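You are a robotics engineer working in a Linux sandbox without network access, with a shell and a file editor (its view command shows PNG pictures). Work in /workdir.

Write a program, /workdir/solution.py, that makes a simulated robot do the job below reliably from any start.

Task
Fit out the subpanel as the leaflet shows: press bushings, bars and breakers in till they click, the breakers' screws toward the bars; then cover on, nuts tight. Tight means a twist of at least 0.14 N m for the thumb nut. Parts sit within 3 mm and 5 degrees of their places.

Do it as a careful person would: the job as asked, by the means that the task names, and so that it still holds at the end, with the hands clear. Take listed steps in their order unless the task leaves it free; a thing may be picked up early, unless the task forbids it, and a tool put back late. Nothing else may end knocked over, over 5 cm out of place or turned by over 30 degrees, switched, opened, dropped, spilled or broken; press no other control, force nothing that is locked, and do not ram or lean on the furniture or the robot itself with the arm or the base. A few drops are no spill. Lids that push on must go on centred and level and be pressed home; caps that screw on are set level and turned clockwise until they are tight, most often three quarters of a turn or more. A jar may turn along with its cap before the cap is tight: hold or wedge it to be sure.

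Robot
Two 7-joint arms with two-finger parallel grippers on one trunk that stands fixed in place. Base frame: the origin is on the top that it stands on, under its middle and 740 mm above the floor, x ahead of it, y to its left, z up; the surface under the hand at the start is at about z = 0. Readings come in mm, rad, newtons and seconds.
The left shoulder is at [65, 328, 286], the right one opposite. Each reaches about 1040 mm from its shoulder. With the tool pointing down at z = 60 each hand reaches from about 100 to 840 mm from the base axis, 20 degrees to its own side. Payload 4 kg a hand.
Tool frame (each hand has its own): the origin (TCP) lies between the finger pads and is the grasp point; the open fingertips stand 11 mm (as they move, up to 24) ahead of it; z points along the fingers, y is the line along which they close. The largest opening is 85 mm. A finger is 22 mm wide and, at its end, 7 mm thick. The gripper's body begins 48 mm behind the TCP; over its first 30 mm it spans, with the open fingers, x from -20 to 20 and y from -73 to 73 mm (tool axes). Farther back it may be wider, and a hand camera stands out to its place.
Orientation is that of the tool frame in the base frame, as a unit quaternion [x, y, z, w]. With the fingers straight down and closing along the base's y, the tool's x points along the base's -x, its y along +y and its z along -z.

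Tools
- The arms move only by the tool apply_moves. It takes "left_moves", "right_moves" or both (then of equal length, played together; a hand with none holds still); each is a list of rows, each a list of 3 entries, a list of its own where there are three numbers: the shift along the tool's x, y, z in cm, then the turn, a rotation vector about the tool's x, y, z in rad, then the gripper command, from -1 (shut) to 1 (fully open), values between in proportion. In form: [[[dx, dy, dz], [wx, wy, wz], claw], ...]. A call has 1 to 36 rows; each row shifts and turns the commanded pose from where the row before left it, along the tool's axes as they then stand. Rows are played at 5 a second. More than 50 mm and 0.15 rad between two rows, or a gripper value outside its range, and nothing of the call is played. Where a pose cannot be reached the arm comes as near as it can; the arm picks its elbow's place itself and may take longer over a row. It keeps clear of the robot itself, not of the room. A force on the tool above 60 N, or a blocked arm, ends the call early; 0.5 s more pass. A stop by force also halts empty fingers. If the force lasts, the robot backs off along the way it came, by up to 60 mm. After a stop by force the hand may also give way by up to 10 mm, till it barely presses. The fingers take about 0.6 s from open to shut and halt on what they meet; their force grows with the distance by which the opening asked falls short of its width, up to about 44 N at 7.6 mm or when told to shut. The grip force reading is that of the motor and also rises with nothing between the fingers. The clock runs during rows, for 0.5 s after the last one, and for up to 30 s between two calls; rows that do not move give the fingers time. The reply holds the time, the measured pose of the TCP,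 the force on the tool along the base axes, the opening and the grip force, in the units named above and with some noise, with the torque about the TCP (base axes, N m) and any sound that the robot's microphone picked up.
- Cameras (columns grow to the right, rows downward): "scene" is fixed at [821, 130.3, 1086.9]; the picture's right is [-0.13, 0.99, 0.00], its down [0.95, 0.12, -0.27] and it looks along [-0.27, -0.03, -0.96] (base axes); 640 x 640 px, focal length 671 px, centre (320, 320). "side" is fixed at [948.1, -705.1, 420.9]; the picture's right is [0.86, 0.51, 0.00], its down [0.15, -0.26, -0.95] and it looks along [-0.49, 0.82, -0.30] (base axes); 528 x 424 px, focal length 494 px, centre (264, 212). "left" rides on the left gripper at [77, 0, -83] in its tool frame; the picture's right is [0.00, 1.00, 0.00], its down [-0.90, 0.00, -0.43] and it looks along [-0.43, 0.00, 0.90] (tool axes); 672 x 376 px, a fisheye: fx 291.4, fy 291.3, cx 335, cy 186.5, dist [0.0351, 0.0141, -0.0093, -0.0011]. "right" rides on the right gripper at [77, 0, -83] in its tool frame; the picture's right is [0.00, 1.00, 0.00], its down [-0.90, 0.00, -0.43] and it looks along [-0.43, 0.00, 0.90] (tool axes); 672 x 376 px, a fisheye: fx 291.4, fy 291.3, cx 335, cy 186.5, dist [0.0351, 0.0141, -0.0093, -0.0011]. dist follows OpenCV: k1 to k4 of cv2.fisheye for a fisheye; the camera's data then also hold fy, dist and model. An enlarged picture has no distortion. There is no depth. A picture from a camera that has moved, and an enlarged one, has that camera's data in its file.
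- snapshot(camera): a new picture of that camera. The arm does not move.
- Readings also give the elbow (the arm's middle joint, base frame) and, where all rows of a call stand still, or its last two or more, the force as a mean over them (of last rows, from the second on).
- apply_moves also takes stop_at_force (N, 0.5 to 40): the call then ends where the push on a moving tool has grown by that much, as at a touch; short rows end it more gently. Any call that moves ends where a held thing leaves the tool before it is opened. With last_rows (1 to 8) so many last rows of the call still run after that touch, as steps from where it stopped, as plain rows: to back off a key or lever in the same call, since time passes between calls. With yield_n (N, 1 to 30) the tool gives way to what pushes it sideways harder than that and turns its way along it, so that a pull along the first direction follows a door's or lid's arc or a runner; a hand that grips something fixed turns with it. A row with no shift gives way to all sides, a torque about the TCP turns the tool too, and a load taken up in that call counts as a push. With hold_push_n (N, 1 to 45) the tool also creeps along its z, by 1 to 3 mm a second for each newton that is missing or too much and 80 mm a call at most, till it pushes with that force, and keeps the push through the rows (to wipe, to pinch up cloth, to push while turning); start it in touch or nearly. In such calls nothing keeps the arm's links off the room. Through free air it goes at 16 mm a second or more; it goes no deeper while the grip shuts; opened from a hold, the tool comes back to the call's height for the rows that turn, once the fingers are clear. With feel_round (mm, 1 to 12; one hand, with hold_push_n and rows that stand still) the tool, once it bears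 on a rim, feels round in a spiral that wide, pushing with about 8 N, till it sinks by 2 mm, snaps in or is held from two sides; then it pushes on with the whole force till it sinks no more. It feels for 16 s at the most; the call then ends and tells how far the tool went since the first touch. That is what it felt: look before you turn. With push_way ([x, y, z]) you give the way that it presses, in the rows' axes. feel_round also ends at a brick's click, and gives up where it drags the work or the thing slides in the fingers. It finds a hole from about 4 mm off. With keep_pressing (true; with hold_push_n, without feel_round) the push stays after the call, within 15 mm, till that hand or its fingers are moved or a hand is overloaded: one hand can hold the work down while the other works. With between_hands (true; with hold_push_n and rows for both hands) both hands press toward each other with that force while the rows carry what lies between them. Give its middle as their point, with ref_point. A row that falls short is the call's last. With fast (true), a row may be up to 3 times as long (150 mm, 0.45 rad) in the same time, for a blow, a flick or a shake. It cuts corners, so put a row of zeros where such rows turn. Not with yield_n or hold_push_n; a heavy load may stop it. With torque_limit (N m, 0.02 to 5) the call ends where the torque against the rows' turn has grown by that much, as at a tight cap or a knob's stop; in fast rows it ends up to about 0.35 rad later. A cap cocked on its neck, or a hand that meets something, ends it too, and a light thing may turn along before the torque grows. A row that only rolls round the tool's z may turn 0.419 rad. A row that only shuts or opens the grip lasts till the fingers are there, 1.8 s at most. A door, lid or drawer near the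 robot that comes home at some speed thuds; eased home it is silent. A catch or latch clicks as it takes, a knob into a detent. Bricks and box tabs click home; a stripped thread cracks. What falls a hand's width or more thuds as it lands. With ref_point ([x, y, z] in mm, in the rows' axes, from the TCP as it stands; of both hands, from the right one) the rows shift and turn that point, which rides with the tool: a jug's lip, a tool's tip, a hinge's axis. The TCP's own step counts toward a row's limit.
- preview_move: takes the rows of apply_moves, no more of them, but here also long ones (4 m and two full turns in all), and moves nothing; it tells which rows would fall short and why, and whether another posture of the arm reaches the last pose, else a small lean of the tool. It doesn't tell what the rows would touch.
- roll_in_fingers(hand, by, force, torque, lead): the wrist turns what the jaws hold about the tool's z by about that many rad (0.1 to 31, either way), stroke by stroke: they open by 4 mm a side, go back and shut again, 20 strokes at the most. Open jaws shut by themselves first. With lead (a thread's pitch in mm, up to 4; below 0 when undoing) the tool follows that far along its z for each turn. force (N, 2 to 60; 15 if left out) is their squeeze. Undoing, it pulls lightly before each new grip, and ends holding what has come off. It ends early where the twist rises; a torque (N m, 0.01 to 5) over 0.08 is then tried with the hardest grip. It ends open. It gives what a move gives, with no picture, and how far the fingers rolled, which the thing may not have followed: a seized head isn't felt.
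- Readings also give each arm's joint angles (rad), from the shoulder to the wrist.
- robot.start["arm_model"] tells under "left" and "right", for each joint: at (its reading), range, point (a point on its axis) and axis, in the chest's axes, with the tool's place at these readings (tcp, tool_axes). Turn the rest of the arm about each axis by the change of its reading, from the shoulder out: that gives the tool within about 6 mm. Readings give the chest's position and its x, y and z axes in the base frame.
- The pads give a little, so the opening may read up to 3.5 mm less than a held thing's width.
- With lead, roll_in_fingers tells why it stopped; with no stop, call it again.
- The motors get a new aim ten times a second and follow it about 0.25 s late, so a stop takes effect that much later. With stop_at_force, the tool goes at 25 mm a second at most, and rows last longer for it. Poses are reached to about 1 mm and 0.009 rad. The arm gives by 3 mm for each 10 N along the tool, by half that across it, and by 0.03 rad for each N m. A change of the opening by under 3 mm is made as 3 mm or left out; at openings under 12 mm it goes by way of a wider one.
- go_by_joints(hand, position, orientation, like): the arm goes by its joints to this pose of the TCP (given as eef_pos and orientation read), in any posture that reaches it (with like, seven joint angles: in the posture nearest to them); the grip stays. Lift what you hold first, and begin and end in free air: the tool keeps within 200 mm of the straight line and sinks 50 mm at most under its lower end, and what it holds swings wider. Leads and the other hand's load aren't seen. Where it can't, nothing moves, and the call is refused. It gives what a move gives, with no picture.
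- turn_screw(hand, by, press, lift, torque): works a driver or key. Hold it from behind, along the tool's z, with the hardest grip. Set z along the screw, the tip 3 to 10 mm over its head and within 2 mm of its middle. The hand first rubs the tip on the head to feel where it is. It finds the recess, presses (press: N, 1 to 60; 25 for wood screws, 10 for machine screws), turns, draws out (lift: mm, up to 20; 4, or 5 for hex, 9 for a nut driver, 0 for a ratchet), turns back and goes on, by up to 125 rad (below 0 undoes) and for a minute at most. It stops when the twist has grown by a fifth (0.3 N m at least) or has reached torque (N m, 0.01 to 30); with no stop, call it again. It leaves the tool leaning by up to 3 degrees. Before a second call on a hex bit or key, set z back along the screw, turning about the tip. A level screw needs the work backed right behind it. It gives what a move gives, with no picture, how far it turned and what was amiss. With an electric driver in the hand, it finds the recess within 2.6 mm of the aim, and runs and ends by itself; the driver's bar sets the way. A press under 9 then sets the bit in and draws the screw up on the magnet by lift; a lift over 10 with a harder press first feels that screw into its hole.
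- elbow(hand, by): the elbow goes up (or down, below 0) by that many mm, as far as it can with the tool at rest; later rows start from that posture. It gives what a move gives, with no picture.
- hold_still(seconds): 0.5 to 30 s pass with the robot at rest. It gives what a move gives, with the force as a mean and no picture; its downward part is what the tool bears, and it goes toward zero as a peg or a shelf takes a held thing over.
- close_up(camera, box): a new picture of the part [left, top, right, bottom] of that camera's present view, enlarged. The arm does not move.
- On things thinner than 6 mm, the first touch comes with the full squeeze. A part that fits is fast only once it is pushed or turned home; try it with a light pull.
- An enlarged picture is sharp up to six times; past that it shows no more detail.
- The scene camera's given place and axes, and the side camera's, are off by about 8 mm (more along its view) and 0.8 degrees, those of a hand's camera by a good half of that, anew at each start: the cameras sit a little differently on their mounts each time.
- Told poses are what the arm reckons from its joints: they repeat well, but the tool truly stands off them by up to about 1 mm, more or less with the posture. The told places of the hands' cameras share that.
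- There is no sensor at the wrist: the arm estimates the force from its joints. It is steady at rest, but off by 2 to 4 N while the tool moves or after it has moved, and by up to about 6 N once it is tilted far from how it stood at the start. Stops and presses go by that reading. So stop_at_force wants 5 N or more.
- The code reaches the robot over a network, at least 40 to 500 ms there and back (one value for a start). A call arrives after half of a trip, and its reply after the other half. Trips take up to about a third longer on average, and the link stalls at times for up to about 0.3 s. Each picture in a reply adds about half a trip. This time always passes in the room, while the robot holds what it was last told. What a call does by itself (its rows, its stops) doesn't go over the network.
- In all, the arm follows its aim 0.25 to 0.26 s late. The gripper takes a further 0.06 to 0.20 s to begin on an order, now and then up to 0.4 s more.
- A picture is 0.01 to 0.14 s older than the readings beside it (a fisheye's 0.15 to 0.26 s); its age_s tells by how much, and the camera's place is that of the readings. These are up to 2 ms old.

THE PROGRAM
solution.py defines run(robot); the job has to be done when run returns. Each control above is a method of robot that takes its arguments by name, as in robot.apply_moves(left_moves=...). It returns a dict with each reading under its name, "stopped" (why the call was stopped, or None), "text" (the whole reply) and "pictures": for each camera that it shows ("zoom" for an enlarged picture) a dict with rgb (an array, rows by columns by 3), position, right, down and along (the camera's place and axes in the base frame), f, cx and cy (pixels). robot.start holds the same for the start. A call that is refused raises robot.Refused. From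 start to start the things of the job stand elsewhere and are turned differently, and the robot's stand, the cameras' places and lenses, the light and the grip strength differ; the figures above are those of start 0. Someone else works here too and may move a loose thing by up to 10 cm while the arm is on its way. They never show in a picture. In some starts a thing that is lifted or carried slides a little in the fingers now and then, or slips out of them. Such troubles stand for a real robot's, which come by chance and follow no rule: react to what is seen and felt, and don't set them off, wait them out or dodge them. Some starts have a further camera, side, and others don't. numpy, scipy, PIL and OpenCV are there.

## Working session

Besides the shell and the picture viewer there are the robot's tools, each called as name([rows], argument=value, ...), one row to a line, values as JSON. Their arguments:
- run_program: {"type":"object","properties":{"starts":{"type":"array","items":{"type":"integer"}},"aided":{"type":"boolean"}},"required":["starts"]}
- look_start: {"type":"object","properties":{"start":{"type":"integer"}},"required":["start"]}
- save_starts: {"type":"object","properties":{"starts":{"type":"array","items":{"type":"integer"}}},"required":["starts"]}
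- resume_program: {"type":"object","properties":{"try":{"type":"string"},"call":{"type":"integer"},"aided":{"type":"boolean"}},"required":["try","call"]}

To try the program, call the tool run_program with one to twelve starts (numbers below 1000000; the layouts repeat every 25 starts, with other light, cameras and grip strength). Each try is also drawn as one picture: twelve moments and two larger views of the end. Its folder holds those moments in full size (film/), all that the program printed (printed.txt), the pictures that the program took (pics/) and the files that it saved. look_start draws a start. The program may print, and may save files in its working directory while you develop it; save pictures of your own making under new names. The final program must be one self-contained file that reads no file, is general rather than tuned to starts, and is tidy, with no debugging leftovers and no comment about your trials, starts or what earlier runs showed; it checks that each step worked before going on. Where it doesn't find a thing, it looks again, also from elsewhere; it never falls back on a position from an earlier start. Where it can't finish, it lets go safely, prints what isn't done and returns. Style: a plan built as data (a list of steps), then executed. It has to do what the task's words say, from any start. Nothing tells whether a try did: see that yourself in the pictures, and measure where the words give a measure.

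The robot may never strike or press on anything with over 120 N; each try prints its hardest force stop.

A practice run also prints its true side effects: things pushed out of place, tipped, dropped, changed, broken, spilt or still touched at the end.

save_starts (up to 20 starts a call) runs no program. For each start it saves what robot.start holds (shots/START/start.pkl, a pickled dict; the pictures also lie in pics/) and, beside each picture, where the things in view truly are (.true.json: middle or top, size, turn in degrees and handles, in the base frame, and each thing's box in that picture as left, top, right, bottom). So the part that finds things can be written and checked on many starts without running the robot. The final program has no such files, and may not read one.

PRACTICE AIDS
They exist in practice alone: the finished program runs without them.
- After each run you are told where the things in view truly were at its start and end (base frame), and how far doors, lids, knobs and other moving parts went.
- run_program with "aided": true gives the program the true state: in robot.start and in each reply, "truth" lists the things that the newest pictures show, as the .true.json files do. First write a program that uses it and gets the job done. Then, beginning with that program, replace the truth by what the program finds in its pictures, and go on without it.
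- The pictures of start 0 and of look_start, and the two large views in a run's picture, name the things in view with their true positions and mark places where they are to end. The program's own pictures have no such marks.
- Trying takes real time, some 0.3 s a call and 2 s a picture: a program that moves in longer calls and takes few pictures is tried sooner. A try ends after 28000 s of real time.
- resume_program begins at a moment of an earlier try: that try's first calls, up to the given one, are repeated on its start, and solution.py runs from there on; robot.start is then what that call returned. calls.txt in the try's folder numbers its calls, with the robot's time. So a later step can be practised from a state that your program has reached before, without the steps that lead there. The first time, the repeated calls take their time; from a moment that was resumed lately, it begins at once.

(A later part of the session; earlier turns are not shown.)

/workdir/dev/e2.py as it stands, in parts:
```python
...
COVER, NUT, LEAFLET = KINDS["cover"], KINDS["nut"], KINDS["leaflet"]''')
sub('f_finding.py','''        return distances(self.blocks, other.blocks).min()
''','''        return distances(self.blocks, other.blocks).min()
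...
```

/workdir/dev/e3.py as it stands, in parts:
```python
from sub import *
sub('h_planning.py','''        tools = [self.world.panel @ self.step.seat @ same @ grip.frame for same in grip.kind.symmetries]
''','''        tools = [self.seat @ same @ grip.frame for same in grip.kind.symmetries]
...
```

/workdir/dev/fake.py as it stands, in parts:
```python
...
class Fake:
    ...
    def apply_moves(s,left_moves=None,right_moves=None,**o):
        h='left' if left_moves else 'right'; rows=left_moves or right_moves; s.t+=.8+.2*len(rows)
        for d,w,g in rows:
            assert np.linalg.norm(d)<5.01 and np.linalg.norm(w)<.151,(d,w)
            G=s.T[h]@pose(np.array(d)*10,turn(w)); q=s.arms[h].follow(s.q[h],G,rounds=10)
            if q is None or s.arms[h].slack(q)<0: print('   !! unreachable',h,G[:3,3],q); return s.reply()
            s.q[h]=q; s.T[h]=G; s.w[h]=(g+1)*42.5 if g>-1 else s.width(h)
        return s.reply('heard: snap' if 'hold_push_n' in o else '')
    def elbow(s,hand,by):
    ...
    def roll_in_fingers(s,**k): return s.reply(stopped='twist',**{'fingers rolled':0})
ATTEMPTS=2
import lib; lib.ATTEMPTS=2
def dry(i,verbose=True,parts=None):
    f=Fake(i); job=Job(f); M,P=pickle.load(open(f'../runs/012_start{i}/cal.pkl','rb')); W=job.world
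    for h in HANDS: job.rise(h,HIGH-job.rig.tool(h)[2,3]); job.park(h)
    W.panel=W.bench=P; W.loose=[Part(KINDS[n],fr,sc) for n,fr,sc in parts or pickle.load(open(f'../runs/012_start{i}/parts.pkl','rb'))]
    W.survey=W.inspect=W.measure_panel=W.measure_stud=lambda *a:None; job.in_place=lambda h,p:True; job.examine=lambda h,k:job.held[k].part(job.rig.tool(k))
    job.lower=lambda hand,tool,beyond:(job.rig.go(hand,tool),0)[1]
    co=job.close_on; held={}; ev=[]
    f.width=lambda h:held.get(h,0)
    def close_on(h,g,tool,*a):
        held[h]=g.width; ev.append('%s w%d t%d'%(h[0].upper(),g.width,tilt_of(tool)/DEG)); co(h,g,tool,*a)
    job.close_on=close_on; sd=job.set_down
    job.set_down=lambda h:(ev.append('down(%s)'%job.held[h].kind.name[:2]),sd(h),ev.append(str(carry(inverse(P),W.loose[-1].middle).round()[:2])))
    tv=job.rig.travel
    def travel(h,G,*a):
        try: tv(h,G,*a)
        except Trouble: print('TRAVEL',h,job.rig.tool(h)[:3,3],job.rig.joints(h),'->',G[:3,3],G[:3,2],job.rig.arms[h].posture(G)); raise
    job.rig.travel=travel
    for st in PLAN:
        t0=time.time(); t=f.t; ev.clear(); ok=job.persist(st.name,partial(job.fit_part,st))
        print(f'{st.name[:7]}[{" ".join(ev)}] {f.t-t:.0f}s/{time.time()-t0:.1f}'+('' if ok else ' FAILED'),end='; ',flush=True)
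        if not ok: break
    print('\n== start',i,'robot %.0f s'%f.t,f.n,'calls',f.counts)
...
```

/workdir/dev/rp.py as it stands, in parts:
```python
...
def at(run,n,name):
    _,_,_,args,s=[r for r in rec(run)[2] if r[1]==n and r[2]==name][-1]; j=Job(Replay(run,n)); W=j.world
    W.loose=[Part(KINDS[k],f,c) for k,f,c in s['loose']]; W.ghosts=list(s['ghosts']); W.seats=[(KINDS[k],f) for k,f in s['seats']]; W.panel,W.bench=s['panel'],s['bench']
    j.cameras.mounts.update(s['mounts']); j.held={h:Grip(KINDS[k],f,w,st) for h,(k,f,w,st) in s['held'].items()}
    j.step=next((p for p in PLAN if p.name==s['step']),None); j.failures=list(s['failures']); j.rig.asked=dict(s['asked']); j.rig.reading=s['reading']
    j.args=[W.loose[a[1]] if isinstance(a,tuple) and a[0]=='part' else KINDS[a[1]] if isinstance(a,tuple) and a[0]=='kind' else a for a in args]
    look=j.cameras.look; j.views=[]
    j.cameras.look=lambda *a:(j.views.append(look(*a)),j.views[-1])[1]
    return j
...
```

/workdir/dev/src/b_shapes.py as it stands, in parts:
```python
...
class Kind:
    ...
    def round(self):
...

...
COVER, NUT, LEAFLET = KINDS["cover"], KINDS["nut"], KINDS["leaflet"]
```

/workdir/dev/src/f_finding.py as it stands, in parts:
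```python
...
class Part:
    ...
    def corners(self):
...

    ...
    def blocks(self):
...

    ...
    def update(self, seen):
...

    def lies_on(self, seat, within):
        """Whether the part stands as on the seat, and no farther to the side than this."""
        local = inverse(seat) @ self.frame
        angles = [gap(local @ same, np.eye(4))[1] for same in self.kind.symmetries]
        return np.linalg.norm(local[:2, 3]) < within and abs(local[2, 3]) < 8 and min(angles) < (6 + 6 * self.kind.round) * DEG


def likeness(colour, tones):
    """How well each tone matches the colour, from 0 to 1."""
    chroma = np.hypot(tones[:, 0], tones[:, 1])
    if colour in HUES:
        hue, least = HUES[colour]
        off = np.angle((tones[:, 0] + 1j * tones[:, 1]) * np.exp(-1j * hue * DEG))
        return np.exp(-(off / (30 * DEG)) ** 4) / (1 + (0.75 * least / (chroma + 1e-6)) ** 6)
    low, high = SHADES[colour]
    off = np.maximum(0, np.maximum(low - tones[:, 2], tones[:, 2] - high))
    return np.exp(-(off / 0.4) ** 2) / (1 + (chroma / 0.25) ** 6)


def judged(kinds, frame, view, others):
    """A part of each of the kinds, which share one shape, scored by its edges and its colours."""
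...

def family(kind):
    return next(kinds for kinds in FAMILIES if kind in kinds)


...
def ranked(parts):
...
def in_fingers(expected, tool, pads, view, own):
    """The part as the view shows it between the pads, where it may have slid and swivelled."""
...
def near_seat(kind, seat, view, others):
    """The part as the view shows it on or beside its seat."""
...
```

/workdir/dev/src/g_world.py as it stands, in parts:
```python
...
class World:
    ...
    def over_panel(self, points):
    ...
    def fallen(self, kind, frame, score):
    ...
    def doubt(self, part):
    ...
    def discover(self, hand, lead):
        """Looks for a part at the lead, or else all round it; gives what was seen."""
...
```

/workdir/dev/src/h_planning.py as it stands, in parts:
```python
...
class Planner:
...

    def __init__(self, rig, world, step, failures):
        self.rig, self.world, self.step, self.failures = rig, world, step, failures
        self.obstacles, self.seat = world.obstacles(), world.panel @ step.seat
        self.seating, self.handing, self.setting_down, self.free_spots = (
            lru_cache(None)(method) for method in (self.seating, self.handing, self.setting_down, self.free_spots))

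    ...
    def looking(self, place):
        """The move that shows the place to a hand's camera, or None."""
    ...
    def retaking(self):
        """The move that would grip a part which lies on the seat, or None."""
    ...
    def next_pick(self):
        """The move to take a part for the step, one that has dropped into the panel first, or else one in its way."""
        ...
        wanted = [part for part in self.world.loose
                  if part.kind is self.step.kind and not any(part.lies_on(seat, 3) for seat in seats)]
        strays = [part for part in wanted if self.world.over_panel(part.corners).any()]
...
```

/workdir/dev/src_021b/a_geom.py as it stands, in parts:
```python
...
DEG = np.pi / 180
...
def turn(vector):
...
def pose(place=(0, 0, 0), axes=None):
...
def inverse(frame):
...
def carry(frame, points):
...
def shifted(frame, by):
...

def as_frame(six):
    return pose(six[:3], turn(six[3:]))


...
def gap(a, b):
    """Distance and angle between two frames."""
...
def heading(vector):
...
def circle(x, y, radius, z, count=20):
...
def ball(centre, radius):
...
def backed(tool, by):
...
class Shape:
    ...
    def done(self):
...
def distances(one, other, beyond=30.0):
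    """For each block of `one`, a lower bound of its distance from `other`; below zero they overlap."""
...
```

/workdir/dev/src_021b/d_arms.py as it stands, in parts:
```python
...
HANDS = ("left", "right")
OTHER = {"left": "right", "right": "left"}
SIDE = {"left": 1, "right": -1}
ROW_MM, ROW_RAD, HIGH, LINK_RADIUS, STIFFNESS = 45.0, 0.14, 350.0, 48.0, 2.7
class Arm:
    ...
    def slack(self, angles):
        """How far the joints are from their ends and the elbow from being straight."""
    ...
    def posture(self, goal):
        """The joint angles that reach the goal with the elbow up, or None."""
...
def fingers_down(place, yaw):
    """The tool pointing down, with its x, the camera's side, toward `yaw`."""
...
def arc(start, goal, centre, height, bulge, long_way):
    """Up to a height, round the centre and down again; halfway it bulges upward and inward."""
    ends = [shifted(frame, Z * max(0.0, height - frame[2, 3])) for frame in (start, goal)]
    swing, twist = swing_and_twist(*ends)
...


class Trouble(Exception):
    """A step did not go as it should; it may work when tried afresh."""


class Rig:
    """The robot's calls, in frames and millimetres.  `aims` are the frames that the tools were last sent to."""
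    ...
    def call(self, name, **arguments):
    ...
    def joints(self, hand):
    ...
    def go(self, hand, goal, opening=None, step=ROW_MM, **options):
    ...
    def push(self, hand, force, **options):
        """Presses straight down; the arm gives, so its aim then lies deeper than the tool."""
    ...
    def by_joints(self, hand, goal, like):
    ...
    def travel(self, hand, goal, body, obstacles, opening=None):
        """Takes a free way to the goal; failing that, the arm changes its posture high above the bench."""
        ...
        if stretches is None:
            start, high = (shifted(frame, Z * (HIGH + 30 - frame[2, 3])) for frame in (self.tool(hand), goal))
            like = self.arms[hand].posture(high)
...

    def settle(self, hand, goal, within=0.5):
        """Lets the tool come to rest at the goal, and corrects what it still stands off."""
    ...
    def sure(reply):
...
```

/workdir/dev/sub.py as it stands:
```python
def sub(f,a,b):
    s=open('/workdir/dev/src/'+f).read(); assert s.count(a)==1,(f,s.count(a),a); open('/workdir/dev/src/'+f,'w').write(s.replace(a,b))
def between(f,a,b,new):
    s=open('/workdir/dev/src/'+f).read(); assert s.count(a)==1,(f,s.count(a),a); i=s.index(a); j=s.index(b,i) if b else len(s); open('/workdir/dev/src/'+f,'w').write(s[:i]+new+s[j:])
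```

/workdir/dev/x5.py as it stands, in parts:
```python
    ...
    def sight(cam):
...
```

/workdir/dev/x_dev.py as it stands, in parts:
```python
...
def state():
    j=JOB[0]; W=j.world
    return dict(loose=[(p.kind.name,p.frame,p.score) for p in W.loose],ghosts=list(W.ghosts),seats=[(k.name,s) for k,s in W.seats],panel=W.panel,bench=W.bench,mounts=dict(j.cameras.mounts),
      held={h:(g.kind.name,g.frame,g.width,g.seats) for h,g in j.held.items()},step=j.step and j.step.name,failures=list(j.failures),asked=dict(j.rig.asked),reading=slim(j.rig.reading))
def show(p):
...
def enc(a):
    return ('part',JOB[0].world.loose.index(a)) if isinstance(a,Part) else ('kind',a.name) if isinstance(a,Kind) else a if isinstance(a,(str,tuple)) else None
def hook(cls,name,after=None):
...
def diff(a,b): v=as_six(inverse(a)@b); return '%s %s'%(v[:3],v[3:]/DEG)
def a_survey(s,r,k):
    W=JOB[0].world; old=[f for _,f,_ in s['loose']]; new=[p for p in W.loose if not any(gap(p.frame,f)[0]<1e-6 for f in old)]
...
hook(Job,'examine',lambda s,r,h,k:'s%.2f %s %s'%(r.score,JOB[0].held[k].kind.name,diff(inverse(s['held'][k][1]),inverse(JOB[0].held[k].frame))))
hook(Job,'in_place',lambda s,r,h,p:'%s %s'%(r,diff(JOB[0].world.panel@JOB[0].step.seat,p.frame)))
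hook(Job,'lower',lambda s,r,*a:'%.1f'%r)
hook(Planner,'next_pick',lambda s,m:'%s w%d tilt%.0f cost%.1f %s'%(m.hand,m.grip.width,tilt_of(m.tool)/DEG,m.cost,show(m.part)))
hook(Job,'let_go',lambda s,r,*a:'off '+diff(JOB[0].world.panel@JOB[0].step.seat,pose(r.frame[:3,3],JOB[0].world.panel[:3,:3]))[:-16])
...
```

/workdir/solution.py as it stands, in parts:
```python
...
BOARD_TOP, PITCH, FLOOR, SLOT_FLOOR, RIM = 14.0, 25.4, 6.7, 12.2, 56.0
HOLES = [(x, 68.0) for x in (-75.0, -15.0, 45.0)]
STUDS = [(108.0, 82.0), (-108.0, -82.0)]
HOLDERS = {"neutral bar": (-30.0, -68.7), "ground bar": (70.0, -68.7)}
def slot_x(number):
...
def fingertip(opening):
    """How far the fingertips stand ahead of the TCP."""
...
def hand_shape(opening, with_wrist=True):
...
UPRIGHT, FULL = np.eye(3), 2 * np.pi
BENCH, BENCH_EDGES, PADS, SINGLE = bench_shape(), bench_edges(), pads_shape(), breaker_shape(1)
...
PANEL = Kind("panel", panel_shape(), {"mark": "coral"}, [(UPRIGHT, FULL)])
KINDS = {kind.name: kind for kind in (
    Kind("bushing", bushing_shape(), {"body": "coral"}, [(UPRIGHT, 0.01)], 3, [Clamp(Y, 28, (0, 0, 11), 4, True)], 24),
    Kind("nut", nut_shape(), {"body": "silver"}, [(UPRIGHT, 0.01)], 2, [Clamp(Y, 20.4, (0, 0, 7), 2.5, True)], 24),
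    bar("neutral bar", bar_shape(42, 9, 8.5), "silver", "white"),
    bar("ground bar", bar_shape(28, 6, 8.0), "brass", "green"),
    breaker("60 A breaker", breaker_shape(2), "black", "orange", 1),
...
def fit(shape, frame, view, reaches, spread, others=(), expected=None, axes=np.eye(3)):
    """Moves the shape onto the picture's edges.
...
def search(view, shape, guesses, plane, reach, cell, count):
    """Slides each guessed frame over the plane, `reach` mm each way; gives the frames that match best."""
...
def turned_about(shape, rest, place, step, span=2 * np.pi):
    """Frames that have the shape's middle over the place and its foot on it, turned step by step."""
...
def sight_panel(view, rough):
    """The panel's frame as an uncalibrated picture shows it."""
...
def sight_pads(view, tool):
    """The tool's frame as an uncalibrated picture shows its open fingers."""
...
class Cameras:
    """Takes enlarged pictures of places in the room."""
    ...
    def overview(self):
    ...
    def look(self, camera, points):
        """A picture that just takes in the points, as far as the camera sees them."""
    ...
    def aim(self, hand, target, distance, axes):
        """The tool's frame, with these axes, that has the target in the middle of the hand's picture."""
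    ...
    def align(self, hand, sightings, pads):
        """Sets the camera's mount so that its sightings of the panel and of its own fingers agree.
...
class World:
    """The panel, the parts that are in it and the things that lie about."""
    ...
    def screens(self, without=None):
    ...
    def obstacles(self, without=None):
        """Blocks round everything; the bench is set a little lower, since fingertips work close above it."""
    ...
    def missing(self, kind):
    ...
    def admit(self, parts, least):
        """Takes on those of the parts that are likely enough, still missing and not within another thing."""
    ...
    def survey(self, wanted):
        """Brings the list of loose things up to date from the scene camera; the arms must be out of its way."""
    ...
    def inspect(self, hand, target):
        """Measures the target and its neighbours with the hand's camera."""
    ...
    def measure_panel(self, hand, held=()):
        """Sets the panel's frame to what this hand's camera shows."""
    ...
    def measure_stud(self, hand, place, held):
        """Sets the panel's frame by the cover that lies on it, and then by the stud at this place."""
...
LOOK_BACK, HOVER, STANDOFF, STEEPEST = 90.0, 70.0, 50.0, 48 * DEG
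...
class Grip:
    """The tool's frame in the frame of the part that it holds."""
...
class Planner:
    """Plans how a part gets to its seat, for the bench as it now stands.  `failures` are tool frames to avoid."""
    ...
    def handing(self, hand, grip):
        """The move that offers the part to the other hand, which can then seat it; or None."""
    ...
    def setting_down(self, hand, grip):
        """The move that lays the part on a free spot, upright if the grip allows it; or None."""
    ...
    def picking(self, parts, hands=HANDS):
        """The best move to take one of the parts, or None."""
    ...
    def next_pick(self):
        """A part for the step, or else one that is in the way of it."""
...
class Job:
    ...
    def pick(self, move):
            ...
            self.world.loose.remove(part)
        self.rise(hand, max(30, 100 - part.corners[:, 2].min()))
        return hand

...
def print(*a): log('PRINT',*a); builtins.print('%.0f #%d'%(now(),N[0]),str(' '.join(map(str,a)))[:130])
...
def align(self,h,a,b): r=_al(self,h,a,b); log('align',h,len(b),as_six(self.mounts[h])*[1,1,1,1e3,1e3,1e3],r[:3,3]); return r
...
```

```bash
cd /workdir/dev; cat > src/i_job.py <<'EOF'
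# ---------------------------------------------------------------- doing the job

PATIENCE, NUT_TWIST, NUT_PITCH, NUT_TRAVEL = 12, 0.25, 0.8, 4.2
PROBES = [0 * Z] + [circle(0, 0, radius, 0, 8)[k] for radius in (1.7, 3.4) for k in (0, 4, 2, 6, 1, 5, 3, 7)]


class Lost(Trouble):
    """A part was looked for everywhere and not found."""
    weight = 4


class Job:
    """held: the grip of each hand that holds something; failures: tool frames that did not serve in this step."""

    def __init__(self, robot):
        self.rig = Rig(robot)
        self.cameras = Cameras(self.rig)
        self.world = World(self.rig, self.cameras)
        self.held, self.failures, self.step = {}, [], None
        self.unfound, self.retakes = {}, 0

    def planner(self):
        return Planner(self.rig, self.world, self.step, self.failures)

    # ---- getting about

    def move(self, hand, goal, opening=None):
        width = round(max(self.rig.width(hand), opening or 0))
        body = self.held[hand].body if hand in self.held else hand_shape(width).blocks
        self.rig.travel(hand, goal, body, np.r_[self.world.obstacles(), self.rig.blocks(OTHER[hand])], opening)

    def rise(self, hand, by):
        self.rig.sure(self.rig.go(hand, shifted(self.rig.aims[hand], Z * by), step=25))

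    def park(self, *hands):
        for hand in hands:
            bearing, arm = SIDE[hand] * 65 * DEG, self.rig.arms[hand]
            goal = fingers_down(np.r_[arm.shoulder[:2], HIGH] + turn(Z * bearing) @ X * 430, bearing)
            if self.world.bench is None:
                self.rise(hand, HIGH - self.rig.tool(hand)[2, 3])
                if self.rig.joints(hand)[1] < -0.2:
                    self.rise(hand, 30)
                    self.rig.sure(self.rig.by_joints(hand, goal, arm.posture(goal)))
            if gap(self.rig.tool(hand), goal)[0] > 20:
                self.move(hand, goal)

    # ---- getting ready

    def panel_sighting(self, camera, rough):
        view = self.cameras.look(camera, carry(rough, PANEL.shape.corners))
        score, frame = sight_panel(view, rough)
        if score < 0.5:
            raise Trouble(f"the {camera} camera does not show the panel clearly")
        return view.told, frame

    def calibrate(self, hand, rough):
        """Looks at the panel from three sides, and at the own fingers; gives the panel's frame."""
        arm, tools, sightings, pads = self.rig.arms[hand], [], [], []

        def ease(tool):
            angles = arm.posture(raised(tool, HIGH))
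            return -1 if angles is None else min(0.25, arm.slack(angles))

        for yaw, lean in ((70, 0), (0, -22), (-70, 0)):
            bearing = heading(rough[:3, 3] - arm.shoulder) + SIDE[hand] * yaw * DEG
            tools.append(max((self.cameras.aim(hand, rough[:3, 3] + Z * 25, 270, bearing, (lean + more) * DEG)
                              for more in (0, -12, 12, -24, 24)), key=ease))
        self.move(hand, raised(tools[0], HIGH))
        for tool in tools:
            self.rig.travel(hand, tool, hand_shape(85).blocks, np.r_[self.world.stand, BENCH.blocks(shifted(rough, Z * 100))])
            sightings.append(self.panel_sighting(hand, rough))
            view = self.cameras.look(hand, carry(self.rig.tool(hand), ball(PADS.middle, 65) * [0.4, 1, 0.4]))
            score, frame = sight_pads(view, self.rig.tool(hand))
            if score > 0.6:
                pads.append((view.told, frame, self.rig.tool(hand)))
        if not pads:
            raise Trouble(f"the {hand} camera does not show its fingers clearly")
        self.park(hand)
        return self.cameras.align(hand, sightings, pads)

    def get_ready(self):
        """Finds the panel, and corrects the three cameras' places by it."""
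        self.park(*HANDS)
        self.cameras.mounts.update({camera: np.eye(4) for camera in self.cameras.mounts})
        rough = find_panel(self.cameras.overview())
        told, seen = self.panel_sighting("scene", rough)
        mean = np.mean([self.calibrate(hand, rough) for hand in HANDS], 0)
        panel = pose(mean[:3, 3], turn(Z * heading(mean[:3, 0])))
        self.cameras.mounts["scene"] = inverse(told) @ panel @ inverse(seen) @ told
        self.world.panel, self.world.bench = panel, raised(panel, BOARD_TOP)

    # ---- knowing where everything is

    def look_for(self, lead):
        move = self.planner().looking(lead.middle)
        if move is None:
            return []
        self.failures.append(move.tool)
        self.park(OTHER[move.hand])
        self.move(move.hand, move.tool, 85)
        return self.world.discover(move.hand, lead)

    def hunt(self, kind):
        """Looks with the hands' cameras for what is missing of a kind, in the likeliest places first."""
        world, found = self.world, []
        stages = [(world.leads_to, LIKELY), (world.hints, LIKELY if kind is self.step.kind else FAINT)]
        for leads, least in stages + [(world.everywhere, FAINT)] * (kind is self.step.kind):
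            if leads == world.hints and world.missing(kind):
                self.park(*HANDS)
            for lead in leads(kind) if world.missing(kind) else ():
                found += self.look_for(lead)
                if not world.missing(kind):
                    break
            world.admit(found, least)
        self.unfound[kind] = world.missing(kind)

    def take_stock(self):
        """Accounts for every part, since one that is not known of could be knocked or built in."""
        self.park(*HANDS)
        self.world.survey()
        for kind in KINDS.values():
            needed = kind is self.step.kind and not any(part.kind is kind for part in self.world.loose)
            if kind.clamps and (needed or self.world.missing(kind) > self.unfound.get(kind, 0)):
                self.hunt(kind)
        self.world.leads = [lead for lead in self.world.leads if self.world.missing(lead.kind)][:40]
        if not any(part.kind is self.step.kind for part in self.world.loose):
            raise Lost(f"no {self.step.kind.name} is seen")

    # ---- taking, passing on and letting go

    def holds(self, hand):
        return self.rig.asked[hand] == 0 and self.rig.width(hand) > 6

    def holds_squarely(self, hand, grip):
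        return self.holds(hand) and -4.5 < self.rig.width(hand) - grip.width < 2.5

    def close_on(self, hand, grip, tool, opening):
        """Goes in, feeling for anything in the way, and shuts the fingers."""
        start = backed(tool, 30)
        self.rig.sure(self.rig.go(hand, start, opening))
        self.rig.settle(hand, start)
        stopped = self.rig.go(hand, tool, step=5, stop_at_force=10)["stopped"]
        fault = f"did not get to the {grip.kind.name}: {stopped}"
        if gap(self.rig.tool(hand), tool)[0] < 3:
            self.rig.grip(hand, 0)
            if self.holds_squarely(hand, grip):
                self.held[hand] = grip
                return
            fault = f"shut to {self.rig.width(hand)} mm, not on the {grip.kind.name}"
            self.rig.grip(hand, opening)
        self.failures.append(tool)
        self.rig.go(hand, start, step=25)
        raise Trouble(f"the {hand} hand {fault}")

    def choose(self):
        """The next move to take a part; where there is none, the parts are first looked at again from close by."""
        move = self.planner().next_pick()
        if move is None:
            for part in [part for part in self.world.loose if part.kind is self.step.kind]:
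                self.world.doubt(part)
            self.hunt(self.step.kind)
            move = self.planner().next_pick()
        if move is None:
            raise Trouble(f"no {self.step.kind.name} can be taken")
        return move

    def pick(self, move):
        hand, part = move.hand, move.part
        self.park(OTHER[hand])
        if part.kind is COVER and not self.world.over_panel(part.corners).any():
            self.sight_open_panel_for_cover(move)
        for _ in range(3):
            self.failures.append(move.tool)
            self.move(hand, backed(move.tool, LOOK_BACK), move.opening)
            self.world.inspect(hand, part)
            self.failures.pop()
            move = self.planner().picking([part], [hand])
            if move is None:
                raise Trouble(f"the {part.kind.name} lies otherwise than it seemed")
            distance, angle = gap(self.rig.tool(hand), backed(move.tool, LOOK_BACK))
            if distance < 30 and angle < 0.3:
                break
        self.move(hand, backed(move.tool, LOOK_BACK), move.opening)
        try:
            self.close_on(hand, move.grip, move.tool, move.opening)
        except Trouble:
            self.world.doubt(part)
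            self.world.ghosts.append(part.middle)
            raise
        self.world.loose.remove(part)
        self.world.lifted.add(part.kind)
        clear_of = BOARD_TOP + RIM + 30 * (1 + self.world.over_panel(part.middle))
        self.rise(hand, max(30, clear_of - part.corners[:, 2].min()))

    def sight_open_panel_for_cover(self, move):
        seating = self.planner().seating(move.hand, move.grip)
        if seating:
            self.move(move.hand, shifted(seating.tool, Z * 130))
            self.world.measure_panel(move.hand)

    def examine(self, hand, holder):
        """Measures with one hand's camera how the part sits in the holder's fingers."""
        grip, tool = self.held[holder], self.rig.tool(holder)
        if not self.holds_squarely(holder, grip):
            raise Trouble(f"the {grip.kind.name} has slipped in the {holder} hand")
        expected = grip.part(tool)
        view = self.cameras.look(hand, np.r_[expected.corners, ball(expected.middle, grip.kind.shape.radius + 8)])
        seen = in_fingers(expected, tool, carry(tool, Z * (fingertip(grip.width) - 5)), view, hand == holder)
        if seen.score < 0.25:
            raise Trouble(f"the {grip.kind.name} is not seen in the {holder} hand")
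        self.held[holder] = Grip(seen.kind, inverse(seen.frame) @ tool, grip.width, grip.seats, measured=True)
        return seen

    def hand_over(self, move):
        giver, taker, opening = move.hand, OTHER[move.hand], min(85, move.taker.width + 14)
        self.move(giver, move.tool)
        for _ in range(2):
            tool = self.held[giver].part(self.rig.tool(giver)).frame @ move.taker.frame
            self.move(taker, backed(tool, STANDOFF), opening)
            part = self.examine(taker, giver)
            distance, angle = gap(tool, part.frame @ move.taker.frame)
            if part.kind is not move.taker.kind or angle > 1:
                self.park(taker)
                return
            if distance < 5 and angle < 0.1:
                break
        tool = part.frame @ move.taker.frame
        if distances(move.taker.hand(tool, 14), self.rig.blocks(giver)).min() < 1:
            raise Trouble(f"the {part.kind.name} has slid too far to be passed on")
        self.close_on(taker, move.taker, tool, opening)
        del self.held[giver]
        self.rig.grip(giver, move.opening)
        self.rig.sure(self.rig.go(giver, backed(self.rig.tool(giver), 70), step=25))
        self.park(giver)

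    def lower(self, hand, tool, beyond):
        """Goes down to the tool's frame and beyond until something is felt."""
        self.rig.go(hand, shifted(tool, -Z * beyond), step=2.5, stop_at_force=7)
        if not self.holds(hand):
            raise Trouble(f"the {self.held[hand].kind.name} has left the {hand} hand")

    def height_over(self, hand, tool):
        return self.rig.tool(hand)[2, 3] - tool[2, 3]

    def release(self, hand):
        """Counts the held part as lying where it now is."""
        part = self.held.pop(hand).part(self.rig.tool(hand))
        part.score = SURE
        self.world.loose.append(part)
        return part

    def let_go(self, hand, opening):
        for _ in range(3):
            if self.rig.force(hand)[2] > 8:
                self.rise(hand, (self.rig.force(hand)[2] - 4) / STIFFNESS)
        part = self.release(hand)
        self.rig.grip(hand, opening)
        return part

    def set_down(self, hand):
        move = self.planner().setting_down(hand, self.held[hand])
        if move is None:
            raise Trouble(f"there is no room to lay the {self.held[hand].kind.name} down")
        self.move(hand, shifted(move.tool, Z * HOVER))
        self.rig.sure(self.rig.go(hand, shifted(move.tool, Z * 25)))
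        self.lower(hand, move.tool, 14)
        self.let_go(hand, max(move.opening, self.rig.width(hand) + 8))
        self.rise(hand, LOOK_BACK)

    # ---- bringing a part to its seat

    def in_hand(self, hand):
        return [self.held[hand].part(self.rig.tool(hand)).screen] if hand in self.held else []

    def sight_open_panel(self, hand):
        self.world.measure_panel(hand, self.in_hand(hand))

    def sight_nothing(self, hand):
        """The cover hides the panel, which was measured just before the cover was taken."""

    def sight_stud(self, hand):
        if hand in self.held:
            self.world.measure_stud(hand, self.step.place, self.in_hand(hand))

    def hover(self, hand):
        """Measures the held part and its seat from just above; gives the move that seats it."""
        for _ in range(3):
            move = self.planner().seating(hand, self.held[hand])
            if move:
                self.move(hand, shifted(move.tool, Z * HOVER))
                self.examine(hand, hand)
                self.step.sight(self, hand)
                move = self.planner().seating(hand, self.held[hand])
            if move and gap(self.rig.tool(hand), move.tool)[1] < 0.3:
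                return move
        raise Trouble(f"the {self.step.kind.name} sits badly in the {hand} hand")

    def probe(self, hand, tool):
        """Touches down at the tool's frame, then all round it while the part stands on the rim of its seat."""
        step, clicks, touches = self.step, self.rig.clicks, []

        def touch(offset):
            target = shifted(tool, self.world.panel[:3, :3] @ (offset + np.array(step.aside) / 4))
            if touches:
                self.rise(hand, max(3, step.touch + 7 - self.height_over(hand, tool)))
            self.rig.sure(self.rig.go(hand, raised(target, self.rig.aims[hand][2, 3])))
            self.lower(hand, target, 6)
            if step.forces and self.rig.clicks == clicks and 1.8 < self.height_over(hand, tool) - step.touch < 5:
                self.rig.push(hand, step.forces[0])
            return self.height_over(hand, tool) - step.touch

        for offset in PROBES:
            height = touch(offset)
            touches.append((height + 0.15 * np.linalg.norm(offset), offset))
            if self.rig.clicks > clicks:
                return height < 4
            if height < max(1.8, np.median([each for each, _ in touches]) - 2.5):
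                return True
        return touch(min(touches, key=lambda each: each[0])[1]) < 4

    def bring_home(self, hand):
        """Lowers the held part into its seat; gives the move that has it there."""
        for _ in range(2):
            move = self.hover(hand)
            beside = shifted(move.tool, self.world.panel[:3, :3] @ self.step.aside + Z * self.step.above)
            self.rig.sure(self.rig.go(hand, shifted(beside, Z * (HOVER - self.step.above))))
            if not self.rig.go(hand, beside, step=5, stop_at_force=10)["stopped"]:
                drift = (self.rig.tool(hand) - beside)[:3, 3] * [1, 1, 0]
                if self.probe(hand, shifted(move.tool, -drift)):
                    return move
            if self.holds(hand):
                self.rise(hand, HOVER - self.height_over(hand, move.tool))
            else:
                raise Trouble(f"the {self.step.kind.name} has left the {hand} hand")
        self.failures.append(move.tool)
        raise Trouble(f"the {self.step.kind.name} does not go into its place")

    def in_place(self, hand, part, within=3.5):
        """Whether the hand's camera shows the part on the step's seat."""
        seat = self.world.panel @ self.step.seat
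        view = self.cameras.look(hand, ball(carry(seat, part.kind.shape.middle), part.kind.shape.radius + 15))
        seen = near_seat(part.kind, seat, view, self.world.screens(part)[1:])
        if seen.score > 0.3:
            part.frame = seen.frame
        return seen.score > 0.25 and seen.lies_on(seat, within)

    def retake(self):
        """Grips a part that has come to lie on the step's seat; gives the move that has it there, or None."""
        seat = self.world.panel @ self.step.seat
        part = next((part for part in self.world.loose if part.kind is self.step.kind and part.lies_on(seat, 9)), None)
        if part is None or (self.retakes > 1 and self.step.forces and not self.clicked()):
            return None
        self.retakes += 1
        self.world.loose.remove(part)
        planner = self.planner()
        self.world.loose.append(part)
        move = planner.retaking()
        if move is None:
            return None
        self.park(OTHER[move.hand])
        self.move(move.hand, shifted(move.tool, Z * LOOK_BACK), move.opening)
        self.step.sight(self, move.hand)
        if not self.in_place(move.hand, part, self.step.leeway):
            return None
        move.tool = self.world.panel @ self.step.seat @ inverse(seat) @ move.tool
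        self.close_on(move.hand, move.grip, shifted(move.tool, Z * self.step.touch / 2), move.opening)
        self.world.loose.remove(part)
        return move

    # ---- making it fast

    def clicked(self):
        """Whether more clicks were heard than the parts that are known to be in account for."""
        return self.rig.clicks > len(self.world.seats)

    def press_from_above(self, hand, yaw):
        """Presses on the part with the tips of the shut fingers until it clicks."""
        top = carry(self.world.panel @ self.step.seat, self.step.top)
        tool, clicks = fingers_down(top + Z * fingertip(0), yaw), self.rig.clicks
        self.rig.grip(hand, 0)
        self.rig.sure(self.rig.go(hand, shifted(tool, Z * 15)))
        self.rig.go(hand, shifted(tool, -Z * 5), step=2.5, stop_at_force=7)
        for force in (30, 38, 45):
            if self.rig.clicks == clicks:
                self.rig.push(hand, force)
        for _ in range(6):
            if self.rig.clicks == clicks and 35 < self.rig.force(hand)[2] < 51:
                self.rig.go(hand, shifted(self.rig.aims[hand], -Z * 1.5))
        self.rig.go(hand, shifted(tool, Z * HOVER), step=20)

    def press_in(self, move, clicks):
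        """Presses the part until it clicks: in the grip first, then with shut fingers from above."""
        hand = move.hand
        for force in self.step.forces:
            if self.rig.clicks == clicks:
                self.rig.push(hand, force)
        part = self.let_go(hand, move.opening)
        self.rise(hand, HOVER)
        if self.rig.clicks == clicks:
            if not self.in_place(hand, part):
                raise Trouble(f"the {part.kind.name} stands badly in its place")
            self.press_from_above(hand, heading(move.tool[:3, 0]))
        if not self.clicked():
            raise Trouble(f"the {part.kind.name} did not click")
        return part

    def lay_on(self, move, _):
        self.rig.push(move.hand, 10)
        part = self.let_go(move.hand, move.opening)
        self.rise(move.hand, HOVER + 40)
        if not self.in_place(move.hand, part):
            raise Trouble("the cover does not lie flat on the panel")
        return part

    def screw_on(self, move, _):
        """Turns the nut until the twist stops it twice running."""
        hand, tight = move.hand, False
        self.rig.push(hand, 5)
        nut = self.release(hand)
        for _ in range(6):
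            if not tight:
                reply = self.rig.call("roll_in_fingers", hand=hand, by=24, force=20, torque=NUT_TWIST, lead=NUT_PITCH)
                tight = "twist" in (reply["stopped"] or "") and reply["fingers rolled"] < 1
        self.rig.grip(hand, max(move.opening, self.rig.width(hand)))
        self.rise(hand, HOVER)
        if not (self.in_place(hand, nut, self.step.leeway) and tight):
            raise Trouble("the nut is not tight on the cover")
        return nut

    # ---- one step of the plan

    def advance(self):
        """Brings the step nearer to its end; tells whether it is done."""
        clicks, move = self.rig.clicks, None
        if not self.held:
            self.take_stock()
            move = self.retake()
            if move is None:
                self.pick(self.choose())
        if move is None:
            (hand, grip), planner = next(iter(self.held.items())), self.planner()
            if planner.seating(hand, grip):
                move = self.bring_home(hand)
            elif planner.handing(hand, grip):
                self.hand_over(planner.handing(hand, grip))
            else:
                self.set_down(hand)
        if move:
            self.world.loose.remove(self.step.action(self, move, clicks))
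            self.world.seats.append((self.step.kind, self.step.seat))
        return move is not None

    def fit_part(self, step):
        if step is not self.step:
            self.step, self.failures, self.retakes = step, [], 0
        if not any(self.advance() for _ in range(10)):
            raise Trouble(f"the {step.kind.name} cannot be brought upright")

    def recover(self):
        """Notes where a part was dropped, lays down what is still held and takes the hands clear."""
        for hand in sorted(HANDS, key=lambda hand: hand in self.held):
            tool = self.rig.tool(hand)
            if hand in self.held:
                self.rig.grip(hand, 0)
                if not self.holds(hand):
                    grip = self.held.pop(hand)
                    self.world.leads.append(self.world.fallen(grip.kind, grip.part(tool).frame, SURE))
            if tool[2, 3] < 170:
                self.rig.go(hand, shifted(tool, Z * 60), step=20)
            if hand in self.held:
                self.set_down(hand)
            self.park(hand)

    def persist(self, name, action):
        """Tries an action until it works, tidying up after each failure; tells whether it did."""
        spent = 0
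        while spent < PATIENCE:
            try:
                if spent:
                    self.recover()
                action()
                return True
            except Trouble as trouble:
                print(f"{name}: {trouble}")
                spent += trouble.weight
        return False


# ---------------------------------------------------------------- the plan

@dataclass(eq=False)
class Step:
    """One part to go to its place, which is given in the panel's frame.

    The part comes down `aside` from its seat until it is `above` it, and first bears on it `touch` mm high.
    It is pressed with the `forces` in the grip, and after that on its `top`.  It counts as on its seat
    when it is seen within `leeway`.  The hand may lean by `steepest`.
    """
    name: str
    kind: Kind
    place: tuple
    action: callable = Job.press_in
    sight: callable = Job.sight_open_panel
    aside: tuple = (0, 0, 0)
    above: float = 12.0
    touch: float = 0.0
    forces: tuple = ()
    top: tuple = (0, 0, 0)
    leeway: float = 3.5
    steepest: float = 32 * DEG

    @property
    def seat(self):
        return pose(self.place)


SLOTS = [("60 A", 1.5), ("20 A", 3), ("15 A", 4), ("15 A", 5), ("30 A", 6), ("20 A", 7), ("15 A", 8)]
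PLAN = [
    *(Step(f"bushing {number}", KINDS["bushing"], (x, y, 2.0), touch=1.4, forces=(15, 24), top=(0, 0, 16))
      for number, (x, y) in enumerate(HOLES, 1)),
    *(Step(name, KINDS[name], (x, y, FLOOR), touch=2.8, forces=(15, 24, 32), top=(0, 0, 21))
      for name, (x, y) in HOLDERS.items()),
    *(Step(f"{rating} breaker in slot {int(slot)}", KINDS[f"{rating} breaker"], (slot_x(slot), 0, SLOT_FLOOR),
           aside=(2.5, 0, 0), touch=1.7, forces=(15, 24, 32), top=(0, -9, 58), steepest=20 * DEG)
      for rating, slot in SLOTS),
    Step("cover", COVER, (0, 0, RIM), Job.lay_on, Job.sight_nothing, above=26, steepest=8 * DEG),
    *(Step(f"thumb nut {number}", NUT, (x, y, RIM + 2), Job.screw_on, Job.sight_stud, above=18, touch=NUT_TRAVEL,
           leeway=7, steepest=5 * DEG) for number, (x, y) in enumerate(STUDS, 1)),
]


def run(robot):
    job, left = Job(robot), list(PLAN)
    if job.persist("getting ready", job.get_ready):
        while left and job.persist(left[0].name, partial(job.fit_part, left[0])):
            left.pop(0)
    job.persist("taking the hands clear", job.recover)
    print("Not done: " + ", ".join(step.name for step in left) if left else "The subpanel is fitted out.")
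EOF
cat > e4.py <<'EOF'
from sub import *
sub('d_arms.py','''    """A step did not go as it should; it may work when tried afresh."""
''','''    """A step did not go as it should; it may work when tried afresh."""
    weight = 1
''')
sub('a_geom.py','''def as_frame(six):''','''def raised(frame, height):
    return shifted(frame, Z * (height - frame[2, 3]))


def as_frame(six):''')
sub('d_arms.py','''(shifted(frame, Z * (HIGH + 30 - frame[2, 3])) for frame in''','''(raised(frame, HIGH + 30) for frame in''')
sub('d_arms.py','''[shifted(frame, Z * max(0.0, height - frame[2, 3])) for frame in (start, goal)]''','''[raised(frame, max(height, frame[2, 3])) for frame in (start, goal)]''')
sub('f_finding.py','''def family(kind):''','''def find_panel(view):
    """The panel's rough frame in a picture of the whole bench."""
    shape, centre = PANEL.shape, np.array([450, 0, BOARD_TOP])
    peaks = search(view, shape, turned_about(shape, UPRIGHT, centre, 4 * DEG), pose(centre + Z * 25), 300, 3, 6)
    frames = [fit(shape, frame, view, (8, 6, 5, 4, 3, 3, 3), (30, 30, 0.1, 0.01, 0.01, 0.2)) for _, frame in peaks]
    return ranked(judged([PANEL], frame, view, [])[0] for frame in frames)[0].frame


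def family(kind):''')
EOF
python e4.py; python build.py; python -c "import ast;ast.parse(open('/workdir/solution.py').read())"; python -m pyflakes /workdir/solution.py 2>&1 | head
```

```text
2315 lines
python3.13: No module named pyflakes
```

```bash
cd /workdir/dev; cat > e5.py <<'EOF'
from sub import *
between('f_finding.py','''    def lies_on(self''','''

def likeness''','''    def lies_on(self, seat, within):
        """Whether the part stands as it would on the seat, and no farther off than this."""
        distance, angle = min((gap(self.frame @ same, seat) for same in self.kind.symmetries), key=lambda each: each[1])
        return distance < within and angle < (12 if self.kind.round else 5) * DEG
''')
sub('h_planning.py','part.lies_on(seat, 3)','part.lies_on(seat, 7)')
sub('i_job.py','''        self.world.leads = [lead for lead in self.world.leads if self.world.missing(lead.kind)][:40]
''','''        self.world.leads = []
''')
sub('i_job.py','''        clear_of = BOARD_TOP + RIM + 30 * (1 + self.world.over_panel(part.middle))
        self.rise(hand, max(30, clear_of - part.corners[:, 2].min()))
''','''        self.rise(hand, max(30, 100 - part.corners[:, 2].min()))
''')
sub('i_job.py','''                self.rise(hand, (self.rig.force(hand)[2] - 4) / STIFFNESS)
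''','''                self.rig.go(hand, shifted(self.rig.aims[hand], Z * (self.rig.force(hand)[2] - 4) / STIFFNESS))
''')
sub('i_job.py','''                self.rise(hand, max(3, step.touch + 7 - self.height_over(hand, tool)))
''','''                clear = tool[2, 3] + max(step.touch + 7, self.height_over(hand, tool) + 3)
                self.rise(hand, clear - self.rig.aims[hand][2, 3])
''')
sub('i_job.py','''            if self.holds(hand):
                self.rise(hand, HOVER - self.height_over(hand, move.tool))
            else:
                raise Trouble(f"the {self.step.kind.name} has left the {hand} hand")
        self.failures.append(move.tool)
''','''            self.keeps(hand)
            self.rise(hand, HOVER - self.height_over(hand, move.tool))
        self.failures.append(move.tool)
        self.unfound.clear()
        self.world.leads.append(Part(self.step.kind, self.world.panel @ self.step.seat, SURE))
''')
sub('i_job.py','''        if not self.holds(hand):
            raise Trouble(f"the {self.held[hand].kind.name} has left the {hand} hand")

    def height_over''','''        self.keeps(hand)

    def height_over''')
sub('i_job.py','''    def close_on(self''','''    def keeps(self, hand):
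        if not self.holds(hand):
            raise Trouble(f"the {self.held[hand].kind.name} has left the {hand} hand")

    def close_on(self''')
between('i_job.py','''    def retake(self):''','''    # ---- making it fast''','''    def retake(self):
        """Grips a part that has come to lie on the step's seat; gives the move that has it there, or None."""
        step, seat = self.step, self.world.panel @ self.step.seat
        part = next((part for part in self.world.loose if part.kind is step.kind and part.lies_on(seat, 9)), None)
        may_be_fast = step.kind is NUT or (step.forces and self.clicked())
        if part is None or (self.retakes > 1 and not may_be_fast):
            return None
        self.retakes += 1
        move = Planner(self.rig, self.world, step, self.failures, part).retaking()
        if move:
            self.failures.append(move.tool)
            self.park(OTHER[move.hand])
            self.move(move.hand, shifted(move.tool, Z * LOOK_BACK), move.opening)
            step.sight(self, move.hand)
        if not (move and self.in_place(move.hand, part, step.leeway)):
            raise Trouble(f"the {step.kind.name} lies badly on its seat")
        move.tool = self.world.panel @ step.seat @ inverse(seat) @ move.tool
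        self.close_on(move.hand, move.grip, shifted(move.tool, Z * step.touch / 2), move.opening)
        self.world.loose.remove(part)
        return move

''')
sub('h_planning.py','''step, failures):
        self.rig''','''step, failures, without=None):
        self.rig''')
sub('h_planning.py','''world.obstacles(), world.panel''','''world.obstacles(without), world.panel''')
EOF
python e5.py
python - <<'EOF'
s=open('fake.py').read()
s=s.replace("ATTEMPTS=2\nimport lib; lib.ATTEMPTS=2","import lib; lib.PATIENCE=2")
s=s.replace("    for h in HANDS: job.rise(h,HIGH-job.rig.tool(h)[2,3]); job.park(h)\n","    job.park(*HANDS)\n")
s=s.replace("job.in_place=lambda h,p:True;","job.in_place=lambda *a:True; job.hunt=lambda k:None;")
s=s.replace("return s.reply('heard: snap' if 'hold_push_n' in o else '')","return s.reply('heard: snap' if o.get('hold_push_n',0)>12 else '')")
open('fake.py','w').write(s)
s=open('x_dev.py').read()
s=s.replace("def a_survey(s,r,k):","def a_survey(s,r):")
s=s.replace("hook(Job,'in_place',lambda s,r,h,p:","hook(Job,'in_place',lambda s,r,h,p,*a:")
s=s.replace("hook(Job,'lower',lambda s,r,*a:'%.1f'%r)","hook(Job,'lower',lambda s,r,h,t,b:'%.1f'%JOB[0].height_over(h,t))\nhook(World,'discover',lambda s,r,h,p:'lead '+show(p)+' -> '+'; '.join(show(q)+'*'*(q in JOB[0].world.loose) for q in r))\nhook(World,'hints',lambda s,r,k:'; '.join(map(show,r)))\nhook(Job,'hunt',lambda s,r,k:'%s missing %d'%(k.name,JOB[0].world.missing(k)))\nhook(Job,'retake',lambda s,r:r and 'RETAKEN')")
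s=s.replace("hook(Planner,'next_pick',lambda s,m:'%s","hook(Planner,'next_pick',lambda s,m:m and '%s")
s=s.replace("return ('part',JOB[0].world.loose.index(a)) if isinstance(a,Part) else","return ('part',JOB[0].world.loose.index(a)) if isinstance(a,Part) and a in JOB[0].world.loose else ('lead',a.kind.name,a.frame,a.score) if isinstance(a,Part) else")
s=s.replace("else a if isinstance(a,(str,tuple)) else None","else a if isinstance(a,(str,tuple,float,int)) else None")
s=s.replace("ghosts=list(W.ghosts),","ghosts=list(W.ghosts),leads=[(p.kind.name,p.frame,p.score) for p in W.leads],lifted=[k.name for k in W.lifted],unfound={k.name:n for k,n in j.unfound.items()},clicks=j.rig.clicks,")
open('x_dev.py','w').write(s)
s=open('rp.py').read()
s=s.replace("    j.args=[W.loose","    W.leads=[Part(KINDS[k],f,c) for k,f,c in s.get('leads',[])]; W.lifted={KINDS[k] for k in s.get('lifted',[])}; j.rig.clicks=s.get('clicks',0)\n    j.args=[Part(KINDS[a[1]],a[2],a[3]) if isinstance(a,tuple) and a[0]=='lead' else W.loose")
open('rp.py','w').write(s)
EOF
bash rf.sh "0 2" "6 12"
```

```text
neutral[L w12 t0] 28s/1.1; ground [L w56 t3 R w12 t45] 69s/8.5; 20 A br[L w72 t0 R w44 t45] 55s/4.9; 20 A br[L w72 t19 R w44 t60] 47s/2.6; cover[R w12 t0] 33s/0.4; 
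== start 0 robot 541 s 268 calls {'joints': 1, 'elbow': 5}
neutral[L w21 t15 R w12 t45] 55s/4.0; ground [L w21 t15 R w12 t45] 58s/2.3; 20 A br[L w72 t32 R w44 t67] 69s/2.3; 15 A br[L w72 t0 R w44 t45] 64s/2.0; 30 A br[L w72 t0 R w44 t45] 59s/1.7; 20 A breaker in slot 7: no 20 A breaker is seen
20 A br[] 6s/0.0 FAILED; 
== start 2 robot 484 s 221 calls {'joints': 1, 'elbow': 12}
neutral[L w12 t0] 29s/0.8; ground [L w56 t16 R w12 t60] 62s/3.7; 15 A br[L w72 t4 R w44 t45] 58s/1.9; 20 A br[L w72 t0 R w44 t45] 50s/2.3; 15 A br[R w72 t8 L w44 t37] 67s/1.8; cover[R w12 t0] 33s/0.4; 
== start 6 robot 582 s 283 calls {'elbow': 8}
neutral[L w21 t15 R w12 t45] 68s/10.7; ground [R w21 t4 L w12 t45] 61s/6.2; 60 A br[R w72 t14 L w44 t52] 58s/2.4; 15 A br[R w72 t0 L w44 t45] 59s/3.0; 15 A br[R w72 t15 L w44 t37] 54s/1.4; 30 A br[R w72 t0 L w44 t45] 59s/3.5; 20 A br[L w72 t37 down(20) [  70. -170.] L w44 t0] 56s/1.5; 15 A br[R w44 t5 down(15) [  70. -170.] L w72 t0 R w44 t45] 80s/4.9; cover[R w12 t0] 33s/0.4; 
== start 12 robot 721 s 328 calls {'joints': 1, 'elbow': 7}
```

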